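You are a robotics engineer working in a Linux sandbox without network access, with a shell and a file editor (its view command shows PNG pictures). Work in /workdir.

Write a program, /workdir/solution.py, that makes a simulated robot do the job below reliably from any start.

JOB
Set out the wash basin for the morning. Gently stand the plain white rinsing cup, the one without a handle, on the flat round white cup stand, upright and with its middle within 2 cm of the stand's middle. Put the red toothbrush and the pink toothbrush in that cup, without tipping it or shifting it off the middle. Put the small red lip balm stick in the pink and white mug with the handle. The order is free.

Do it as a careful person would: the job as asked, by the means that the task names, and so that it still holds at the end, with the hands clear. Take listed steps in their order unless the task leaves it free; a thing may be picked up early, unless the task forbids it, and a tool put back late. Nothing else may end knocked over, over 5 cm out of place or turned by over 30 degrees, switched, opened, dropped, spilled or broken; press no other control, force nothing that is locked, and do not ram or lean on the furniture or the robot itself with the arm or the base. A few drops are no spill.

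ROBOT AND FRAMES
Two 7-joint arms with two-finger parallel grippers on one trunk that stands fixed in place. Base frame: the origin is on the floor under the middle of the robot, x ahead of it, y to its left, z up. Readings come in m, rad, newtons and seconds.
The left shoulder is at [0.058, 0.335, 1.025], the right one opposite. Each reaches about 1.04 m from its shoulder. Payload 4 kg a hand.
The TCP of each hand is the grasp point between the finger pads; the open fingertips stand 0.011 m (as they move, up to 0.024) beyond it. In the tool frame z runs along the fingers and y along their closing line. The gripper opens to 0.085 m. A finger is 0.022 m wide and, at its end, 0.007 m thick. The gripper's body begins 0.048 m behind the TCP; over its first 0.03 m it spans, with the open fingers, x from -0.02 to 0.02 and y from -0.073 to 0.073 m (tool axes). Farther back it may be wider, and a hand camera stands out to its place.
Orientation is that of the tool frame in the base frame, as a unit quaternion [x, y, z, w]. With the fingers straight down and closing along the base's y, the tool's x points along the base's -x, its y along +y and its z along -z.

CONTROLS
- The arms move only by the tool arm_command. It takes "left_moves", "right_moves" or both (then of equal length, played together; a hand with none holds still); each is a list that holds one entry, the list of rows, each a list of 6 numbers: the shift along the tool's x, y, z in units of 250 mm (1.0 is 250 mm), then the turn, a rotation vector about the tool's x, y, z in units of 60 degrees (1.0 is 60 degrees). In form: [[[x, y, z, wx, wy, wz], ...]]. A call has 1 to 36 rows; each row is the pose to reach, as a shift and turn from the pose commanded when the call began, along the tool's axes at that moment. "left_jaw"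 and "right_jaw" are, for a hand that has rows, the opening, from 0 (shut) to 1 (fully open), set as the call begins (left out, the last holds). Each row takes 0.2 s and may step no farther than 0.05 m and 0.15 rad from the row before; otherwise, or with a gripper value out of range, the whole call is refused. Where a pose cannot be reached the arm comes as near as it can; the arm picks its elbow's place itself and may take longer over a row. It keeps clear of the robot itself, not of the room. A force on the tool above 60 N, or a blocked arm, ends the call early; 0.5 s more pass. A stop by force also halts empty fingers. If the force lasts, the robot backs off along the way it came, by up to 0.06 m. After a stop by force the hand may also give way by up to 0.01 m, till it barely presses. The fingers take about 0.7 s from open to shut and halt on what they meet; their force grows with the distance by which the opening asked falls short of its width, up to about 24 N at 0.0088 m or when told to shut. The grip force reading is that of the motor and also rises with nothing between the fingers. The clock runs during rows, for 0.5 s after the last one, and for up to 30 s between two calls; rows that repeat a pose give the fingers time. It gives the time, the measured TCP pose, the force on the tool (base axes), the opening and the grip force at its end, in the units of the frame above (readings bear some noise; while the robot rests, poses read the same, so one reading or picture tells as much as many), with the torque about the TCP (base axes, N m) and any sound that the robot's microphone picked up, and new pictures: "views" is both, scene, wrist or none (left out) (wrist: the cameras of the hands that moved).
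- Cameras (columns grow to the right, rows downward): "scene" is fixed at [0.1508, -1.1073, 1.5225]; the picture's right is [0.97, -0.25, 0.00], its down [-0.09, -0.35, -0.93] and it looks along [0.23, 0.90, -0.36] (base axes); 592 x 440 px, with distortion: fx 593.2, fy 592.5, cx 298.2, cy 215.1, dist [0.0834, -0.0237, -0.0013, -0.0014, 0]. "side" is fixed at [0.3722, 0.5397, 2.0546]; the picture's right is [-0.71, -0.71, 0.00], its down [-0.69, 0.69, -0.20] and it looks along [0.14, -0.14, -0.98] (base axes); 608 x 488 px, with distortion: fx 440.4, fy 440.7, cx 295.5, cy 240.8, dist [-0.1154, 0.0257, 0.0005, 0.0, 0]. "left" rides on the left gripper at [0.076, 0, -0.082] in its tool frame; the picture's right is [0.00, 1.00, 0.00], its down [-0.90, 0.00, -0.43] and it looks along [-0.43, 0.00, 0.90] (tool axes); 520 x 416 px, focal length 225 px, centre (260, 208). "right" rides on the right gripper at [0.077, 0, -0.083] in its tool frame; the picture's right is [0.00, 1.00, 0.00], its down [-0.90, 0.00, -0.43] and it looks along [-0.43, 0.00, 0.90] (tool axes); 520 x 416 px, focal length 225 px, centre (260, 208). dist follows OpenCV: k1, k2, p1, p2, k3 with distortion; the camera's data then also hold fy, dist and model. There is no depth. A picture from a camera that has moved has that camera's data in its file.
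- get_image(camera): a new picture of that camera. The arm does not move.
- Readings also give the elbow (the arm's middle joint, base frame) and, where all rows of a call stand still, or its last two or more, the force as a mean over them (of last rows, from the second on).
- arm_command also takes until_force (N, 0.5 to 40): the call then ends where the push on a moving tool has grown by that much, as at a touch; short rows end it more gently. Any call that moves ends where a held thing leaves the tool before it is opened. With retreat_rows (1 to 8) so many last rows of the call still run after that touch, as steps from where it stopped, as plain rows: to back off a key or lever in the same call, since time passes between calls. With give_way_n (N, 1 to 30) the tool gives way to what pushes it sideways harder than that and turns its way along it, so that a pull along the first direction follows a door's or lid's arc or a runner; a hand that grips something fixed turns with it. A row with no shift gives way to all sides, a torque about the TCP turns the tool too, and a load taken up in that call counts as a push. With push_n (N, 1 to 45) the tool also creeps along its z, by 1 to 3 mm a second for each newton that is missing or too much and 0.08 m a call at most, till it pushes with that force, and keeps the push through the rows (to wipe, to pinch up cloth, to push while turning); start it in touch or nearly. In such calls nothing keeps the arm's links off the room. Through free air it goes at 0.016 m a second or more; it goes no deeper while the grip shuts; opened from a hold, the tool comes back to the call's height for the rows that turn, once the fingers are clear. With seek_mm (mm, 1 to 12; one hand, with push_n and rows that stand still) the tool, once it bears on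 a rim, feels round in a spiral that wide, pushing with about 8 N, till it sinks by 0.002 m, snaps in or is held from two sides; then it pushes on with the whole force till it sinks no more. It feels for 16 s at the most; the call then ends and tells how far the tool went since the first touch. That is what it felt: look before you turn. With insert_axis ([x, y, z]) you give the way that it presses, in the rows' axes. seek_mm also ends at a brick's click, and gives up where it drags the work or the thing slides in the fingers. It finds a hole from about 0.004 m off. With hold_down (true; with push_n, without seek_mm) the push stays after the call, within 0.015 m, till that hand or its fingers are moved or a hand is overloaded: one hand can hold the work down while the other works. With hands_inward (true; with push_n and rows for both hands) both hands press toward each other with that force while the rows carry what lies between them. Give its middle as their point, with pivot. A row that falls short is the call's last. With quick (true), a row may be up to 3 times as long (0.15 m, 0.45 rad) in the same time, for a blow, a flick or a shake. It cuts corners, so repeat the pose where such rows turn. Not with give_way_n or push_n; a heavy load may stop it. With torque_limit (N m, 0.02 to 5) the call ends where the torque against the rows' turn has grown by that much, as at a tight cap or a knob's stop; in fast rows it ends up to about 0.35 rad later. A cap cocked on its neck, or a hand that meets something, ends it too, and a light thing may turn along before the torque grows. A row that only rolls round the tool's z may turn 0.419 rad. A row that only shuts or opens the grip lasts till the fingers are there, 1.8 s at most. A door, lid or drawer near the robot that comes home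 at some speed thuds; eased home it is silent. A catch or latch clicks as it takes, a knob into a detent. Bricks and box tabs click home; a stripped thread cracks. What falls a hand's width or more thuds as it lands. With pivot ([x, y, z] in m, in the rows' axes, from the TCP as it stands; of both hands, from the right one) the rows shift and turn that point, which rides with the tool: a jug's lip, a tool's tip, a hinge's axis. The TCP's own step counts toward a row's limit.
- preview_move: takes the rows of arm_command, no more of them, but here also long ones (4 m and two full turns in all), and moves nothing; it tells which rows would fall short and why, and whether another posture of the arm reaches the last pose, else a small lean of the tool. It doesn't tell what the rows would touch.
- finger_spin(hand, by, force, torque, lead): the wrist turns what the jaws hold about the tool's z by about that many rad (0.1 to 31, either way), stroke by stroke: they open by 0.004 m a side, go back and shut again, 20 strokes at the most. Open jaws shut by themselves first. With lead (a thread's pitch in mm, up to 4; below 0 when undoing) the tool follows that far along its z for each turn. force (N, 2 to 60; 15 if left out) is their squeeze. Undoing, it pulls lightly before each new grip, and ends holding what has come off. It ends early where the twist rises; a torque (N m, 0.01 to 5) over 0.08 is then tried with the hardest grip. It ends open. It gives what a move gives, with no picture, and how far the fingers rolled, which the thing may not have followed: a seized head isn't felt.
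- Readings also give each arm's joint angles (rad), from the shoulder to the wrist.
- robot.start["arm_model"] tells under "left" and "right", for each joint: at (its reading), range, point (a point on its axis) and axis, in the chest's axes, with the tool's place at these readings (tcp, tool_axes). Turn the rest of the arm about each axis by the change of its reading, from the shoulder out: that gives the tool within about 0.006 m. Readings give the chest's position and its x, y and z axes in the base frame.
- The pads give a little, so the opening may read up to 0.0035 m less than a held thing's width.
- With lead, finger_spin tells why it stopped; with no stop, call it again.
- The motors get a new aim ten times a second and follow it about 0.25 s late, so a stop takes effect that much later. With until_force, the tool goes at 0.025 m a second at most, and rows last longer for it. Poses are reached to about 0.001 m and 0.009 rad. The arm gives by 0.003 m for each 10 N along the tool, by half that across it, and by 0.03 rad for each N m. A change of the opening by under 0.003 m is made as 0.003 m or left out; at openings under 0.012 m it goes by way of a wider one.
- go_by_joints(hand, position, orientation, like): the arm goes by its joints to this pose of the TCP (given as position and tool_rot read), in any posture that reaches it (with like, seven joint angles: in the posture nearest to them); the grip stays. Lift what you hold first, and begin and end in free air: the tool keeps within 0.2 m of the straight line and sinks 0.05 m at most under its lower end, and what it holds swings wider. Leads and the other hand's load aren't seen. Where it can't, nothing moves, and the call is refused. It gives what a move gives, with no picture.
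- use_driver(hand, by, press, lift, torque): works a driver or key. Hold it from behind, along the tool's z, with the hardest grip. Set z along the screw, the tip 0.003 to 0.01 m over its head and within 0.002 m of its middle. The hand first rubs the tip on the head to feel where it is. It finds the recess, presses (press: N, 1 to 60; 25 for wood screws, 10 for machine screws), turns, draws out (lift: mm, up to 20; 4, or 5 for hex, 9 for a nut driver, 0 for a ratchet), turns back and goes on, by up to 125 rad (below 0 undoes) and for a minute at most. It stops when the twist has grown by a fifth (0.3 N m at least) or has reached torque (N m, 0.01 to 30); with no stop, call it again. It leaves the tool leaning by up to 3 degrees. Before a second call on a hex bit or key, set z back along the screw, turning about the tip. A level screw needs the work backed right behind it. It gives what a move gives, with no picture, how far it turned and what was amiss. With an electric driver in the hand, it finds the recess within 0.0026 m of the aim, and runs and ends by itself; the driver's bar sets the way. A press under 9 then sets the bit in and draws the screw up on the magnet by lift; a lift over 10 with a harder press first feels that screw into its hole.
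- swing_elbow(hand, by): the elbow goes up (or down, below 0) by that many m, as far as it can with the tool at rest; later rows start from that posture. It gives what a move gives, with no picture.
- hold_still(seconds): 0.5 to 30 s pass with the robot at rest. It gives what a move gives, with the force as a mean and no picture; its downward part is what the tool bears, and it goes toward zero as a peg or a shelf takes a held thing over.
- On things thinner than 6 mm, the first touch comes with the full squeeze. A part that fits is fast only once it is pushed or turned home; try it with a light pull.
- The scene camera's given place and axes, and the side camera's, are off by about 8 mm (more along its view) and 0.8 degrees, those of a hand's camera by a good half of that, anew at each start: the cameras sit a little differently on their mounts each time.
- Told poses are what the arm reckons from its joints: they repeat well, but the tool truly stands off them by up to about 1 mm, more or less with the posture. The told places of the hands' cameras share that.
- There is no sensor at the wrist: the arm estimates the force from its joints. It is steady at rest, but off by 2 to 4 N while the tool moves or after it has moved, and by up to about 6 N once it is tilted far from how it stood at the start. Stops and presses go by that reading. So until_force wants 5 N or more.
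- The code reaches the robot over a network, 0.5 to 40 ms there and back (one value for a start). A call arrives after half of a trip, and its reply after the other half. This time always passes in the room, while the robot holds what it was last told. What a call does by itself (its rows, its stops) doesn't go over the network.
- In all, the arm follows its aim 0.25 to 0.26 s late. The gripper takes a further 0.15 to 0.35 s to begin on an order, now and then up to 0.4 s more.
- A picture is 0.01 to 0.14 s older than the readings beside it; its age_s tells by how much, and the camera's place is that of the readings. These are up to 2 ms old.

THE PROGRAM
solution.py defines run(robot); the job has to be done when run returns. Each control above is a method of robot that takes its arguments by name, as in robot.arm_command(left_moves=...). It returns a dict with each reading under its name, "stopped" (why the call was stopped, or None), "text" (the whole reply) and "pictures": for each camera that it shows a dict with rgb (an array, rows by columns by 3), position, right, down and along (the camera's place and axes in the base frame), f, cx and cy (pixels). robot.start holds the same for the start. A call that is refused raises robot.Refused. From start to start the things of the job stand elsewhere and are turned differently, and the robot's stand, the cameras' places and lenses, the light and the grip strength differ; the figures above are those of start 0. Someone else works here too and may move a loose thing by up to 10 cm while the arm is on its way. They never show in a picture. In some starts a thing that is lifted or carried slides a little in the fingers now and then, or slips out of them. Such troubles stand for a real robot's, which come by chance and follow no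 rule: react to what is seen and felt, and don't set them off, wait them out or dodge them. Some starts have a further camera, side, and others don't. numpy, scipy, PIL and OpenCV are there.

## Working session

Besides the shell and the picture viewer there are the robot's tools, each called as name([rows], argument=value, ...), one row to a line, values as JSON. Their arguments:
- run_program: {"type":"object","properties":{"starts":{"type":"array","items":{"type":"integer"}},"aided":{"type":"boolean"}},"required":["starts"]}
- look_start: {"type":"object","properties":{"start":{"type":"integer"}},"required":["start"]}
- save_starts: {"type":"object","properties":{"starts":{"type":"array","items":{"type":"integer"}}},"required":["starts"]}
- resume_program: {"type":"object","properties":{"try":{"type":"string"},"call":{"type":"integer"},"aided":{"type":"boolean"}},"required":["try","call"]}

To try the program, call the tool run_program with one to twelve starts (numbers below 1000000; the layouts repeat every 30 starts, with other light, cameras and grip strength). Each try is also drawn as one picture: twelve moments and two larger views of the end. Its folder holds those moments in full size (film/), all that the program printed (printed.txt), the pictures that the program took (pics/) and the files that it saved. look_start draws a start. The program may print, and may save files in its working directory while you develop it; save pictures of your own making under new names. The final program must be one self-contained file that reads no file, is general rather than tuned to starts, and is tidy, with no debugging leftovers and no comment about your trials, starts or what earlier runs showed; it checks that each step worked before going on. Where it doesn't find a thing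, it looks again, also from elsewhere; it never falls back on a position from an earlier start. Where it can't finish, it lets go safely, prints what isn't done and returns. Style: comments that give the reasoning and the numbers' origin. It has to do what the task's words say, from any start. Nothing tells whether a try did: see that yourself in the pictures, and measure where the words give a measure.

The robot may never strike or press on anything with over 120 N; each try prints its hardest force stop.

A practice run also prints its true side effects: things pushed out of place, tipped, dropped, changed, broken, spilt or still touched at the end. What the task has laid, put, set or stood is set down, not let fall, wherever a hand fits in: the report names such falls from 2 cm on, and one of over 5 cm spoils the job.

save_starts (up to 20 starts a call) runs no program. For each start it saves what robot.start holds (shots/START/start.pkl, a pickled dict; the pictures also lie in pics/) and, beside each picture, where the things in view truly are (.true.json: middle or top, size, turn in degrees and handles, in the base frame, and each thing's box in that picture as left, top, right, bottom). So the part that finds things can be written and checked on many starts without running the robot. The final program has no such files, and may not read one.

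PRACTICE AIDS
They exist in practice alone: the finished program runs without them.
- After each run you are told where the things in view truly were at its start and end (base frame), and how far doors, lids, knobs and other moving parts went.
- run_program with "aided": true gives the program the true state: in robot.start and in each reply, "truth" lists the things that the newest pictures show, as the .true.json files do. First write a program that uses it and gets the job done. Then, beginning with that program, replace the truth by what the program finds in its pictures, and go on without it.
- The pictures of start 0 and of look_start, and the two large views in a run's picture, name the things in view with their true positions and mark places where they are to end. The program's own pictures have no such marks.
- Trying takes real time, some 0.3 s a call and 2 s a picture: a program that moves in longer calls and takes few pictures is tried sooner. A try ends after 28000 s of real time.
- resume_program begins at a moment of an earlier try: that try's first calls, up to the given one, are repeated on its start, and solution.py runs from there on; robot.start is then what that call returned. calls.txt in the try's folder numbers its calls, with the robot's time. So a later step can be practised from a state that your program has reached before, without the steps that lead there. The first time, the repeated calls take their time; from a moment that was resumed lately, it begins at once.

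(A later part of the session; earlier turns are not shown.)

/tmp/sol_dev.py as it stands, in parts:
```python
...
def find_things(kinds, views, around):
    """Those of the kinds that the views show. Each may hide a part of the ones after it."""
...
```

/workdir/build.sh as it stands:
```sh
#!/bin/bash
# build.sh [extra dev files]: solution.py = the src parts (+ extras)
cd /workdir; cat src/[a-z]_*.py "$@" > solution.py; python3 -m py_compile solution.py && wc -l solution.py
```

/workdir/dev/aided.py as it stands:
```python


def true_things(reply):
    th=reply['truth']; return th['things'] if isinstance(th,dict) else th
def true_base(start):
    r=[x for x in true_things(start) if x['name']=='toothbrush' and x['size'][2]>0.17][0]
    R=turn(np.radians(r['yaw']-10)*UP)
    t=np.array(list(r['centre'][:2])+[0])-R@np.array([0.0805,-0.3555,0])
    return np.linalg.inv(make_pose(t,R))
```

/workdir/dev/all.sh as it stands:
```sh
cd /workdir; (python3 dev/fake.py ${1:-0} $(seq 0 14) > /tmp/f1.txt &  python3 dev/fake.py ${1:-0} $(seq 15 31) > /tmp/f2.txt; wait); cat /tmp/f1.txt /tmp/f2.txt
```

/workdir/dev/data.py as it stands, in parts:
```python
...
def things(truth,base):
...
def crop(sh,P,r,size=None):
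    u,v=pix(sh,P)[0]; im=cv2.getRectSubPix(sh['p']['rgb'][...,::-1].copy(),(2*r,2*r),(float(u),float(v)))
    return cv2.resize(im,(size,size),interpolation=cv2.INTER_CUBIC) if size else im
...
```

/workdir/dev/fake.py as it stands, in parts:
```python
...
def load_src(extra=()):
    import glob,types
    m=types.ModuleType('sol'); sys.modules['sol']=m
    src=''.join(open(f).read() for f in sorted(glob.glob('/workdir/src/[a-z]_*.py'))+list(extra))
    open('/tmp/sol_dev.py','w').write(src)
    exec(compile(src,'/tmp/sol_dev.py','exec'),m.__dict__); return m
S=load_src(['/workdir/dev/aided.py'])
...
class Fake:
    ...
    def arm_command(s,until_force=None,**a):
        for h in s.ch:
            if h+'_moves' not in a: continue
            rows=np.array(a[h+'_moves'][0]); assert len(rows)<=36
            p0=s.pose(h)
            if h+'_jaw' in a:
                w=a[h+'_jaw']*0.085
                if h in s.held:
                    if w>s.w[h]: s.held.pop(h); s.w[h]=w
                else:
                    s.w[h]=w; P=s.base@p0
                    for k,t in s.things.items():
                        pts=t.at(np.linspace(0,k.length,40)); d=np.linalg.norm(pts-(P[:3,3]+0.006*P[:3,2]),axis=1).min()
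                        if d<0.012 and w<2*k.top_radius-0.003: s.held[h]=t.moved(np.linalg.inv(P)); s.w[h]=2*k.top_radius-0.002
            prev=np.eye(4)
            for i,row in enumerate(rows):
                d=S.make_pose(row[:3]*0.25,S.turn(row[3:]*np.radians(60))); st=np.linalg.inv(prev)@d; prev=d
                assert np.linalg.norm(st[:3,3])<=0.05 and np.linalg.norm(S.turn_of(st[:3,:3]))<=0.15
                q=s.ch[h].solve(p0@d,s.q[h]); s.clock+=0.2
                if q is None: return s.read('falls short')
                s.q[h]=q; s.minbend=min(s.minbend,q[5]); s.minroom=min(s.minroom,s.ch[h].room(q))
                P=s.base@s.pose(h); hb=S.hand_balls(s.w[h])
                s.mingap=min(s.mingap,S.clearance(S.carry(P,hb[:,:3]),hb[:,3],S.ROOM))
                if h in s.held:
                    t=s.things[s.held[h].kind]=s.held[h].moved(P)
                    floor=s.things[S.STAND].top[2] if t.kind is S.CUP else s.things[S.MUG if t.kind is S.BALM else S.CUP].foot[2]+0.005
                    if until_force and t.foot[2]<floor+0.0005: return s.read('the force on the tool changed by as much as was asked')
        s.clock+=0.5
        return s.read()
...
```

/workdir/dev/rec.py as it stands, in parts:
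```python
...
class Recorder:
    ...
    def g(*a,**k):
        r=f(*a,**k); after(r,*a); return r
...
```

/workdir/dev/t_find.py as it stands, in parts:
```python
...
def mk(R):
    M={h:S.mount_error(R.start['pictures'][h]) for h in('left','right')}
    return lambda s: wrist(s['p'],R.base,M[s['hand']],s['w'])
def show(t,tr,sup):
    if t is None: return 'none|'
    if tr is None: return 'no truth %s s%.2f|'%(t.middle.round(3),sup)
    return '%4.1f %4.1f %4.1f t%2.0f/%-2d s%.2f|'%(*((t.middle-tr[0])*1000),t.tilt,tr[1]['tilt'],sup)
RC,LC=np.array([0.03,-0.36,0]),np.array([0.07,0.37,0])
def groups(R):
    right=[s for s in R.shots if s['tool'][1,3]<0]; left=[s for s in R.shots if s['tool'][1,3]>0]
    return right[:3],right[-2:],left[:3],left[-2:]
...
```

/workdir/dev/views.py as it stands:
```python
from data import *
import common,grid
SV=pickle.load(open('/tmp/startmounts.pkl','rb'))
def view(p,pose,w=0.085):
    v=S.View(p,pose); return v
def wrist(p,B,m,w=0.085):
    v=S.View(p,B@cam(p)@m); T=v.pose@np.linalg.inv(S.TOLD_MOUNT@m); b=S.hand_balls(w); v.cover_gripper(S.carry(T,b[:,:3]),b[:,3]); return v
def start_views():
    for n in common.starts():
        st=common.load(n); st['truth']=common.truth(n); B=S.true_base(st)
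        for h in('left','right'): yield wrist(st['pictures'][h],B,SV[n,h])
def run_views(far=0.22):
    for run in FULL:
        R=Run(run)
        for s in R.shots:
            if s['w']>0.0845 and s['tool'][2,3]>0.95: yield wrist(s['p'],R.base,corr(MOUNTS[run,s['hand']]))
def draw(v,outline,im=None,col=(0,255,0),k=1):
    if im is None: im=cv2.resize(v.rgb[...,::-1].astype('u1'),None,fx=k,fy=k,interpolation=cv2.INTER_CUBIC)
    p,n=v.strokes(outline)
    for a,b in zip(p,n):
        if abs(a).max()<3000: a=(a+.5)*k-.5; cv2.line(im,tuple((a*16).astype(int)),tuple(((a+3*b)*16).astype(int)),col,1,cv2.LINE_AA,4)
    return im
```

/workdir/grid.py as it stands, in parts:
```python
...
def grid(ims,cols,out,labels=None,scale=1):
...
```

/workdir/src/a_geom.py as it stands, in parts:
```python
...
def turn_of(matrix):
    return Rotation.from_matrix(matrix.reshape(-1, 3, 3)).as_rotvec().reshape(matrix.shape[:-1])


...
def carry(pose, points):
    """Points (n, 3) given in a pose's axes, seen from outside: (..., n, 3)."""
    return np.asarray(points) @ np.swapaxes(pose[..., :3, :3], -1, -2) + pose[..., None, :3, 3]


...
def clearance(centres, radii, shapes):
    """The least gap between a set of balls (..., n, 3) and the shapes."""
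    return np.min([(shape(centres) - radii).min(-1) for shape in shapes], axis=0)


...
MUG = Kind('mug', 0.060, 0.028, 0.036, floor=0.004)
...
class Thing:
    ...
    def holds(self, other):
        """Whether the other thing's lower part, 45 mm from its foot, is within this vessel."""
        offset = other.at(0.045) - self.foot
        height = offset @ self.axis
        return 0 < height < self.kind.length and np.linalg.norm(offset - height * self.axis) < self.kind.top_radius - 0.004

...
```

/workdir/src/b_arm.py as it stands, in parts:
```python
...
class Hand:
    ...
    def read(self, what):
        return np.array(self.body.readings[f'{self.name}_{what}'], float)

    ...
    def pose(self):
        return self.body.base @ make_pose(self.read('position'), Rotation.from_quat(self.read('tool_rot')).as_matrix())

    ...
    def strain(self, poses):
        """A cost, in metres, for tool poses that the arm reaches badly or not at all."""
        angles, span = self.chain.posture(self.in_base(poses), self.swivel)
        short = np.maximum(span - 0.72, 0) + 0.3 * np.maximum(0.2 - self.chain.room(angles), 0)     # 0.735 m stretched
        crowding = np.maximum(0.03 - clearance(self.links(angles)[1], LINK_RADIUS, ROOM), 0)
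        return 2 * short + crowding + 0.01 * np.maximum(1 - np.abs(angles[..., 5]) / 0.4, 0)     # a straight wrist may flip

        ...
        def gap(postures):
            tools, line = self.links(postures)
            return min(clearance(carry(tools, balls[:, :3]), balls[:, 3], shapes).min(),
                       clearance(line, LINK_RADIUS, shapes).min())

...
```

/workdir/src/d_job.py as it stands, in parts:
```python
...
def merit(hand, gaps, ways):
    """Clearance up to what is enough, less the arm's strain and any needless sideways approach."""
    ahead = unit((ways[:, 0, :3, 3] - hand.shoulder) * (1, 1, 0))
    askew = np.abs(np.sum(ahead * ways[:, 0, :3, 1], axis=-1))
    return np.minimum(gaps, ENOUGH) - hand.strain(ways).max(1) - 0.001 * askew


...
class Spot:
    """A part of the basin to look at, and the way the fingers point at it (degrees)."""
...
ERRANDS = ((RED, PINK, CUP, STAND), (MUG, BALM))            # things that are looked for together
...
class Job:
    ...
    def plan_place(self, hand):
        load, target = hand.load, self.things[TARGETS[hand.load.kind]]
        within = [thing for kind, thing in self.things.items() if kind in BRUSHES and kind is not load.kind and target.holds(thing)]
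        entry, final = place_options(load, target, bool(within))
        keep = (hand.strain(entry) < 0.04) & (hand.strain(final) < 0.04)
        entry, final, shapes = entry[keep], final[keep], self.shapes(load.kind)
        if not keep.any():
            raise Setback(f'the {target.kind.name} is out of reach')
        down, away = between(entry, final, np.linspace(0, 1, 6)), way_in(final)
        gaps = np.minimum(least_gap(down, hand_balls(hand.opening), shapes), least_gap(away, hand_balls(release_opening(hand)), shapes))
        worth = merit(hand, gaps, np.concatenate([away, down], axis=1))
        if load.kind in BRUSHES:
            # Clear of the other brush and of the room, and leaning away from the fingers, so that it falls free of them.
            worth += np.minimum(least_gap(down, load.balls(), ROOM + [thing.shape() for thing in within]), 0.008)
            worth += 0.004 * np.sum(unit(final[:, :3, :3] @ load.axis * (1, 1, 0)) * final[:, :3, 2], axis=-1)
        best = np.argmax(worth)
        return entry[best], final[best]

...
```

```bash
cd /workdir && python3 - <<'E'
def sub(f,a,b):
    s=open(f).read(); assert s.count(a)==1,(f,a,s.count(a)); open(f,'w').write(s.replace(a,b))
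sub('src/d_job.py',"""        worth = merit(hand, gaps, np.concatenate([away, down], axis=1))
""","""        swing = np.linalg.norm(turn_of(hand.pose[:3, :3].T @ entry[:, :3, :3]), axis=-1)
        worth = merit(hand, gaps, np.concatenate([away, down], axis=1)) - 0.002 * swing
""")
E
cat > dev/t_all.py <<'E'
import sys; sys.path.insert(0,'/workdir/dev')
from t_find import *
sup={}
_s=S.search
def search(k,v,a):
    r=_s(k,v,a); sup[k]=r[1]; return r
S.search=search
_r=S.red_within
def rw(*a): sup[S.BALM]=r=_r(*a); sup['r']=r; return r
S.red_within=rw
for run in FULL:
    R=Run(run); V=mk(R); g=groups(R)
    for gi in eval(sys.argv[1]):
        ks=S.ERRANDS[gi//2]; F=S.find_things(ks,[V(s) for s in g[gi]],RC if gi<2 else LC)
        print(R.name[-2:],gi,*[show(F.get(k),g[gi][-1]['things'].get(k),sup[k]) for k in ks],sup.get('r',''),[F[S.CUP].holds(F[k]) for k in S.BRUSHES if k in F and S.CUP in F] if gi==1 else '')
E
(python3 dev/t_all.py '[0,1]' > /tmp/a.txt & python3 dev/t_all.py '[2,3]' > /tmp/b.txt; wait); sed 's/np.//g' /tmp/a.txt | sort -k2,2 -s; sort -k2,2 -s /tmp/b.txt
```

```text
10 0 -0.2  4.5 -0.7 t 0/0  s0.88|  2.3  1.3  1.7 t 0/0  s0.72| -1.6  1.2 -0.5 t 0/0  s0.65| -1.4  2.8  0.0 t 0/0  s0.82|  
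t3 0  1.2  2.6 -1.8 t 0/0  s0.87|  2.0  1.7  2.3 t 0/0  s0.75| -0.1 -0.0 -0.5 t 0/0  s0.65| -1.4  1.4  0.0 t 0/0  s0.83|  
t4 0 -0.9  2.5  1.9 t 0/0  s0.87|  0.5  0.2  5.1 t 0/0  s0.75|  0.3 -4.2 -0.5 t 0/0  s0.70| -1.3 -1.7  0.0 t 0/0  s0.79|  
32 0 -0.3  4.1  0.9 t 0/0  s0.87|  4.1  0.7  0.8 t 0/0  s0.77| -0.6  1.2 -0.5 t 0/0  s0.80| -1.0  2.3 -0.0 t 0/0  s0.86|  
36 0  0.8  1.1  0.1 t 0/0  s0.88|  2.9  0.3  3.7 t 0/0  s0.73| -0.7 -2.5 -0.5 t 0/0  s0.74| -0.5 -0.2  0.0 t 0/0  s0.81|  
37 0 -1.4  3.6  1.1 t 0/0  s0.87|  1.7  0.8  1.8 t 0/0  s0.79| -1.6 -0.2 -0.5 t 0/0  s0.76| -2.1  1.1  0.0 t 0/0  s0.79|  
38 0  2.2  3.8  0.4 t 0/0  s0.88|  2.2  2.7  4.6 t 0/0  s0.75|  2.9 -0.2 -0.5 t 0/0  s0.65|  1.2  1.0  0.0 t 0/0  s0.79|  
39 0  0.1  3.0 -0.2 t 0/0  s0.87|  3.6  0.0  1.9 t 0/0  s0.76| -0.9 -2.3 -0.5 t 0/0  s0.62| -1.4  1.0  0.0 t 0/0  s0.79|  
41 0 -1.1  3.7 -1.5 t 0/0  s0.86|  2.3  2.0  0.5 t 0/0  s0.79| -2.2  2.0 -0.5 t 0/0  s0.76| -2.8  1.1 -0.0 t 0/0  s0.82|  
44 0 -0.3  4.7 -0.1 t 0/0  s0.88|  4.0  1.4  0.3 t 0/0  s0.75| -1.1  2.7 -0.5 t 0/0  s0.76| -2.0  3.4 -0.0 t 0/0  s0.84|  
50 0  0.7  2.5 -1.3 t 0/0  s0.89|  4.6 -0.4  0.7 t 0/0  s0.76| -0.2 -0.5 -0.5 t 0/0  s0.77| -0.5  1.2  0.0 t 0/0  s0.80|  
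10 1 -1.2  5.8 -0.3 t31/31 s0.84|  0.5  2.5 -6.9 t13/11 s0.71| -1.4  0.9 -0.5 t 0/0  s0.71| -1.7  4.5  0.0 t 0/0  s0.75|  [True_, True_]
t3 1 -1.4  2.4  1.7 t31/31 s0.91|  3.7 -0.6  0.8 t 9/11 s0.75| -1.0  0.3 -0.5 t 0/0  s0.43| -2.7  3.0 -0.0 t 0/0  s0.76|  [True_, True_]
t4 1  0.2  2.3  4.4 t12/14 s0.85|  3.5  2.2  6.0 t11/11 s0.71| -0.6 -1.1 -0.5 t 0/0  s0.77| -2.1  0.7  0.0 t 0/0  s0.70|  [True_, True_]
32 1 -0.1  2.2  1.9 t22/24 s0.92|  4.4 -1.1 -0.0 t22/28 s0.82| -0.7  1.9 -0.5 t 0/0  s0.74| -1.5  3.5 -0.0 t 0/0  s0.74|  [True_, True_]
36 1 -0.9  4.6  0.4 t11/12 s0.86|  2.5 -0.7  0.8 t 8/7  s0.76| -1.5 -0.1 -0.5 t 0/0  s0.73| -1.4  2.1  0.0 t 0/0  s0.67|  [True_, True_]
37 1  0.6  0.7  0.6 t30/31 s0.87|  2.2  1.4 -8.0 t12/12 s0.77| -2.1  0.9 -0.5 t 0/0  s0.80| -2.3  2.7  0.0 t 0/0  s0.65|  [True_, True_]
38 1  2.2  3.8  1.4 t13/14 s0.87|  4.4 -7.7 -11.3 t16/11 s0.69|  2.4 -1.1 -0.5 t 0/0  s0.73|  0.4  3.4  0.0 t 0/0  s0.69|  [True_, True_]
39 1 -1.5  4.9  1.0 t12/12 s0.88|  2.8  1.7  1.2 t15/12 s0.72| -1.7  0.0 -0.5 t 0/0  s0.62| -2.5  3.1  0.0 t 0/0  s0.68|  [True_, True_]
41 1 -0.5  3.6 -0.0 t31/31 s0.86|  0.4  2.4 -3.1 t11/11 s0.72| -2.6  0.6 -0.5 t 0/0  s0.71| -3.3  3.7  0.0 t 0/0  s0.65|  [True_, True_]
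44 1 -1.7  3.2  1.5 t33/31 s0.90|  2.2  3.9 -2.1 t12/12 s0.78| -2.0  2.3 -0.5 t 0/0  s0.50| -2.7  4.1 -0.0 t 0/0  s0.77|  [True_, True_]
50 1 -0.9  4.1 -1.8 t19/18 s0.89|  1.5 -2.5 -3.6 t13/13 s0.80| -0.2  0.2 -0.5 t 0/0  s0.57| -1.3  1.9  0.0 t 0/0  s0.71|  [True_, True_]
10 2 -0.6 -0.0  0.0 t 0/0  s0.81| -1.1 -0.7 -0.0 t 0/0  s0.66| 0 
t3 2 -0.7 -1.1  0.0 t 0/0  s0.67| -1.7 -0.0 -0.0 t 0/0  s0.68| 0 
t4 2  1.7  1.4  0.0 t 0/0  s0.76|  5.0  0.0  0.0 t 0/0  s0.70| 0 
32 2 -2.1 -0.2 -0.0 t 0/0  s0.82| -1.1  0.3 -0.0 t 0/0  s0.68| 0 
36 2  1.9 -0.3  0.0 t 0/0  s0.76|  0.3  0.5 -0.0 t 0/0  s0.41| 0 
37 2 -2.5 -1.5  0.0 t 0/0  s0.84| -2.3 -1.4  0.0 t 0/0  s0.40| 0 
38 2  1.2  2.7  0.0 t 0/0  s0.70|  2.4  2.0  0.0 t 0/0  s0.64| 0 
39 2 -1.4 -0.9  0.0 t 0/0  s0.70| -1.1 -0.1  0.0 t 0/0  s0.54| 0 
41 2  0.2 -1.6  0.0 t 0/0  s0.69| none| 0 
44 2 -1.4  0.3  0.0 t 0/0  s0.84| -2.2  0.9 -0.0 t 0/0  s0.72| 0 
50 2  0.3  0.5  0.0 t 0/0  s0.75| -0.5  0.8  0.0 t 0/0  s0.52| 0 
10 3 -0.5  0.1  0.0 t 0/0  s0.75| -0.4 -0.4  1.2 t 0/0  s101.00| 101 
t3 3 -0.9 -1.1  0.0 t 0/0  s0.74| none| 0 
t4 3  1.9  1.6  0.0 t 0/0  s0.81| -0.7  1.1  7.0 t 0/0  s114.00| 114 
32 3 -2.0 -0.2 -0.0 t 0/0  s0.87| -2.6 -1.1 -4.0 t 0/0  s0.43| 0 
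36 3  2.3 -0.3  0.0 t 0/0  s0.77|  0.7  0.2  2.5 t 0/0  s95.00| 95 
37 3 -2.6 -1.4  0.0 t 0/0  s0.82| -5.5  0.3  0.3 t 0/0  s75.00| 75 
38 3  1.9  3.0  0.0 t 0/0  s0.63| none| 5 
39 3 -1.6 -0.7  0.0 t 0/0  s0.71| -0.2 -0.3  3.2 t 0/0  s41.00| 41 
41 3  0.6 -1.8 -0.0 t 0/0  s0.45|  0.2 -0.9 -0.6 t 0/0  s85.00| 85 
44 3 -1.4  0.1  0.0 t 0/0  s0.86| -1.6  2.4 -0.2 t 0/0  s107.00| 107 
50 3 -0.3  0.2  0.0 t 0/0  s0.76|  2.0  1.6 -0.6 t 0/0  s88.00| 88 
```

```bash
cd /workdir && bash dev/all.sh 0 | cut -c1-220
```

```text
0 clock 194 room 0.16 gap 0.006 cpu 10 joints 22 laden 0 []
1 clock 213 room 0.30 gap 0.005 cpu 14 joints 32 laden 0 []
2 clock 202 room 0.16 gap 0.007 cpu 8 joints 26 laden 0 []
3 clock 217 room 0.20 gap 0.005 cpu 8 joints 33 laden 0 []
4 clock 202 room 0.22 gap 0.005 cpu 11 joints 27 laden 0 []
5 clock 239 room 0.15 gap 0.006 cpu 9 joints 41 laden 0 []
6 clock 223 room 0.17 gap 0.005 cpu 9 joints 33 laden 0 []
7 clock 187 room 0.19 gap 0.005 cpu 9 joints 19 laden 0 []
8 clock 199 room 0.23 gap 0.005 cpu 11 joints 24 laden 0 []
9 clock 219 room 0.18 gap -0.025 cpu 14 joints 32 laden 0 []
10 clock 173 room 0.18 gap 0.006 cpu 13 joints 14 laden 4 []
11 clock 167 room 0.18 gap 0.006 cpu 11 joints 7 laden 0 []
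12 clock 222 room 0.20 gap 0.006 cpu 12 joints 34 laden 0 []
13 clock 173 room 0.23 gap 0.006 cpu 13 joints 16 laden 7 []
14 clock 175 room 0.21 gap 0.005 cpu 12 joints 14 laden 0 []
15 clock 223 room 0.22 gap 0.006 cpu 10 joints 36 laden 0 []
16 clock 189 room 0.16 gap 0.005 cpu 12 joints 21 laden 0 ['travel no clear way [-0.115  0.329  1.   ] [-0.134  0.48   1.056]']
17 clock 190 room 0.18 gap 0.005 cpu 11 joints 21 laden 0 []
18 clock 152 room 0.32 gap 0.008 cpu 10 joints 3 laden 0 []
19 clock 192 room 0.26 gap 0.005 cpu 9 joints 19 laden 0 []
20 clock 204 room 0.25 gap 0.006 cpu 12 joints 22 laden 0 []
21 clock 201 room 0.18 gap 0.007 cpu 9 joints 28 laden 0 []
22 clock 208 room 0.22 gap 0.007 cpu 9 joints 31 laden 0 []
23 clock 245 room 0.17 gap -0.004 cpu 10 joints 44 laden 0 []
24 clock 193 room 0.28 gap 0.004 cpu 9 joints 22 laden 0 []
25 clock 271 room 0.20 gap -0.006 cpu 10 joints 52 laden 0 []
26 clock 230 room 0.27 gap 0.005 cpu 11 joints 38 laden 0 []
27 clock 191 room 0.17 gap 0.005 cpu 10 joints 21 laden 0 []
28 clock 189 room 0.21 gap 0.008 cpu 9 joints 21 laden 0 []
29 clock 206 room 0.19 gap 0.005 cpu 10 joints 25 laden 0 []
30 clock 191 room 0.16 gap 0.005 cpu 9 joints 21 laden 0 []
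31 clock 213 room 0.20 gap 0.005 cpu 12 joints 33 laden 0 []
```

```bash
cd /workdir && cat > /tmp/m.py <<'E'
import sys; sys.path.insert(0,'/workdir/dev')
from t_find import *
ims=[]
for run in FULL:
    R=Run(run); g=groups(R)
    for s in g[3]: ims.append(crop(s,s['things'][S.MUG][0],36,150))
grid.grid(ims,8,'v/a.png')
E
python3 /tmp/m.py
python3 - <<'E'
s=open('/workdir/dev/fake.py').read()
s=s.replace("s.mingap=min(s.mingap,S.clearance(S.carry(P,hb[:,:3]),hb[:,3],S.ROOM))","""gs=[S.clearance(S.carry(P,hb[:,:3]),hb[:,3],[x]) for x in S.ROOM]
                if min(gs)<min(0.003,s.mingap-0.002): print('gap',round(min(gs),4),int(np.argmin(gs)),P[:3,3].round(3),P[:3,2].round(2),round(s.clock),h in s.held,i,len(rows))
                s.mingap=min(s.mingap,*gs)""")
open('/workdir/dev/fake.py','w').write(s)
E
python3 dev/fake.py 0 9 23 25
```

```text
9 clock 219 room 0.18 gap -0.025 cpu 13 joints 32 laden 0 ['gap -0.0067 7 [-0.15   0.495  1.056] [ 0.37 -0.2  -0.91] 195 False 0 3', 'gap -0.0252 6 [-0.154  0.466  0.967] [ 0.56 -0.13 -0.82] 198 False 9 12']
23 clock 245 room 0.17 gap -0.004 cpu 9 joints 44 laden 0 ['gap -0.0044 6 [-0.116  0.468  1.019] [ 0.4  -0.13 -0.91] 194 False 0 3']
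25 clock 271 room 0.20 gap -0.006 cpu 8 joints 52 laden 0 ['gap -0.0058 6 [-0.247  0.429  0.976] [ 0.56 -0.44 -0.71] 239 False 0 3']
```

View /workdir/v/a.png

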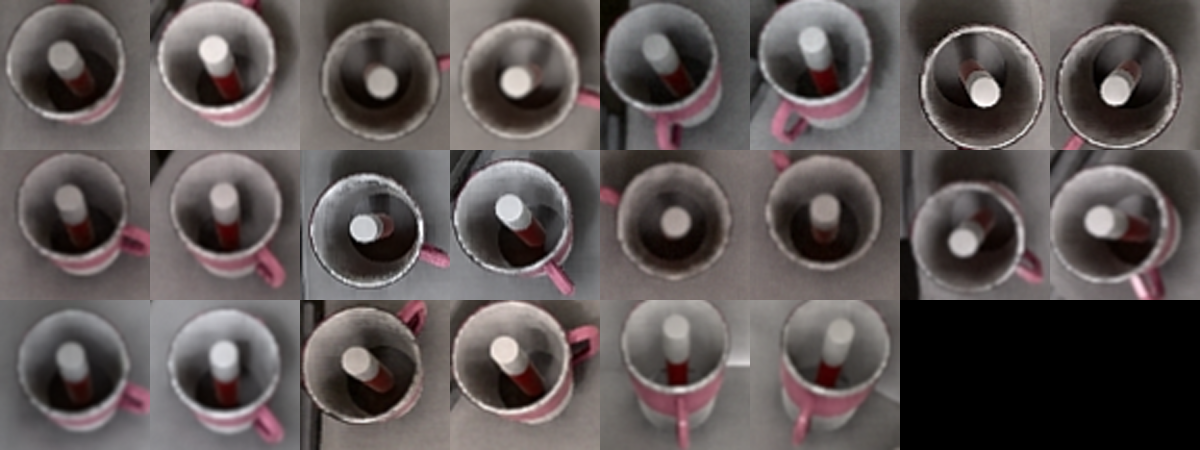

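```bash
cd /workdir && cat > dev/ed.py <<'E'
def sub(f,a,b):
    f='/workdir/src/'+{'a':'a_geom','b':'b_arm','c':'c_see','d':'d_job'}[f]+'.py'
    s=open(f).read(); assert s.count(a)==1,(f,a,s.count(a)); open(f,'w').write(s.replace(a,b))
E
python3 - <<'E'
import sys; sys.path.insert(0,'dev')
from ed import sub
sub('d',"""        worth = (np.minimum(gaps, 0.035) - hand.strain(poses)
""","""        worth = (np.minimum(gaps, 0.035) + 10 * np.minimum(gaps - 0.02, 0) - hand.strain(poses)
""")
sub('d',"Spot((0.07, 0.37, 0.82), 17, 35, 0.28)","Spot((0.07, 0.37, 0.82), 28, 35, 0.28)")
sub('d',"middle=self.things[MUG].middle, pitch=45,","middle=self.things[MUG].middle, heading=50, pitch=45,")
sub('b',"""        enough, plans = min(margin, gap(np.array([now, end]))) - 0.002, []
""","""        if gap(end[None]) < -0.003:
            return 'no room there'
        enough, plans = min(margin, gap(np.array([now, end]))) - 0.002, []
""")
E
bash dev/all.sh 0 | cut -c1-220 | awk '$7<0.004 || NF>14 || $13>0'; ./build.sh dev/rec.py
```

```text
13 clock 182 room 0.24 gap 0.006 cpu 10 joints 19 laden 7 []
14 clock 165 room 0.13 gap 0.005 cpu 9 joints 11 laden 3 []
1400 solution.py
```

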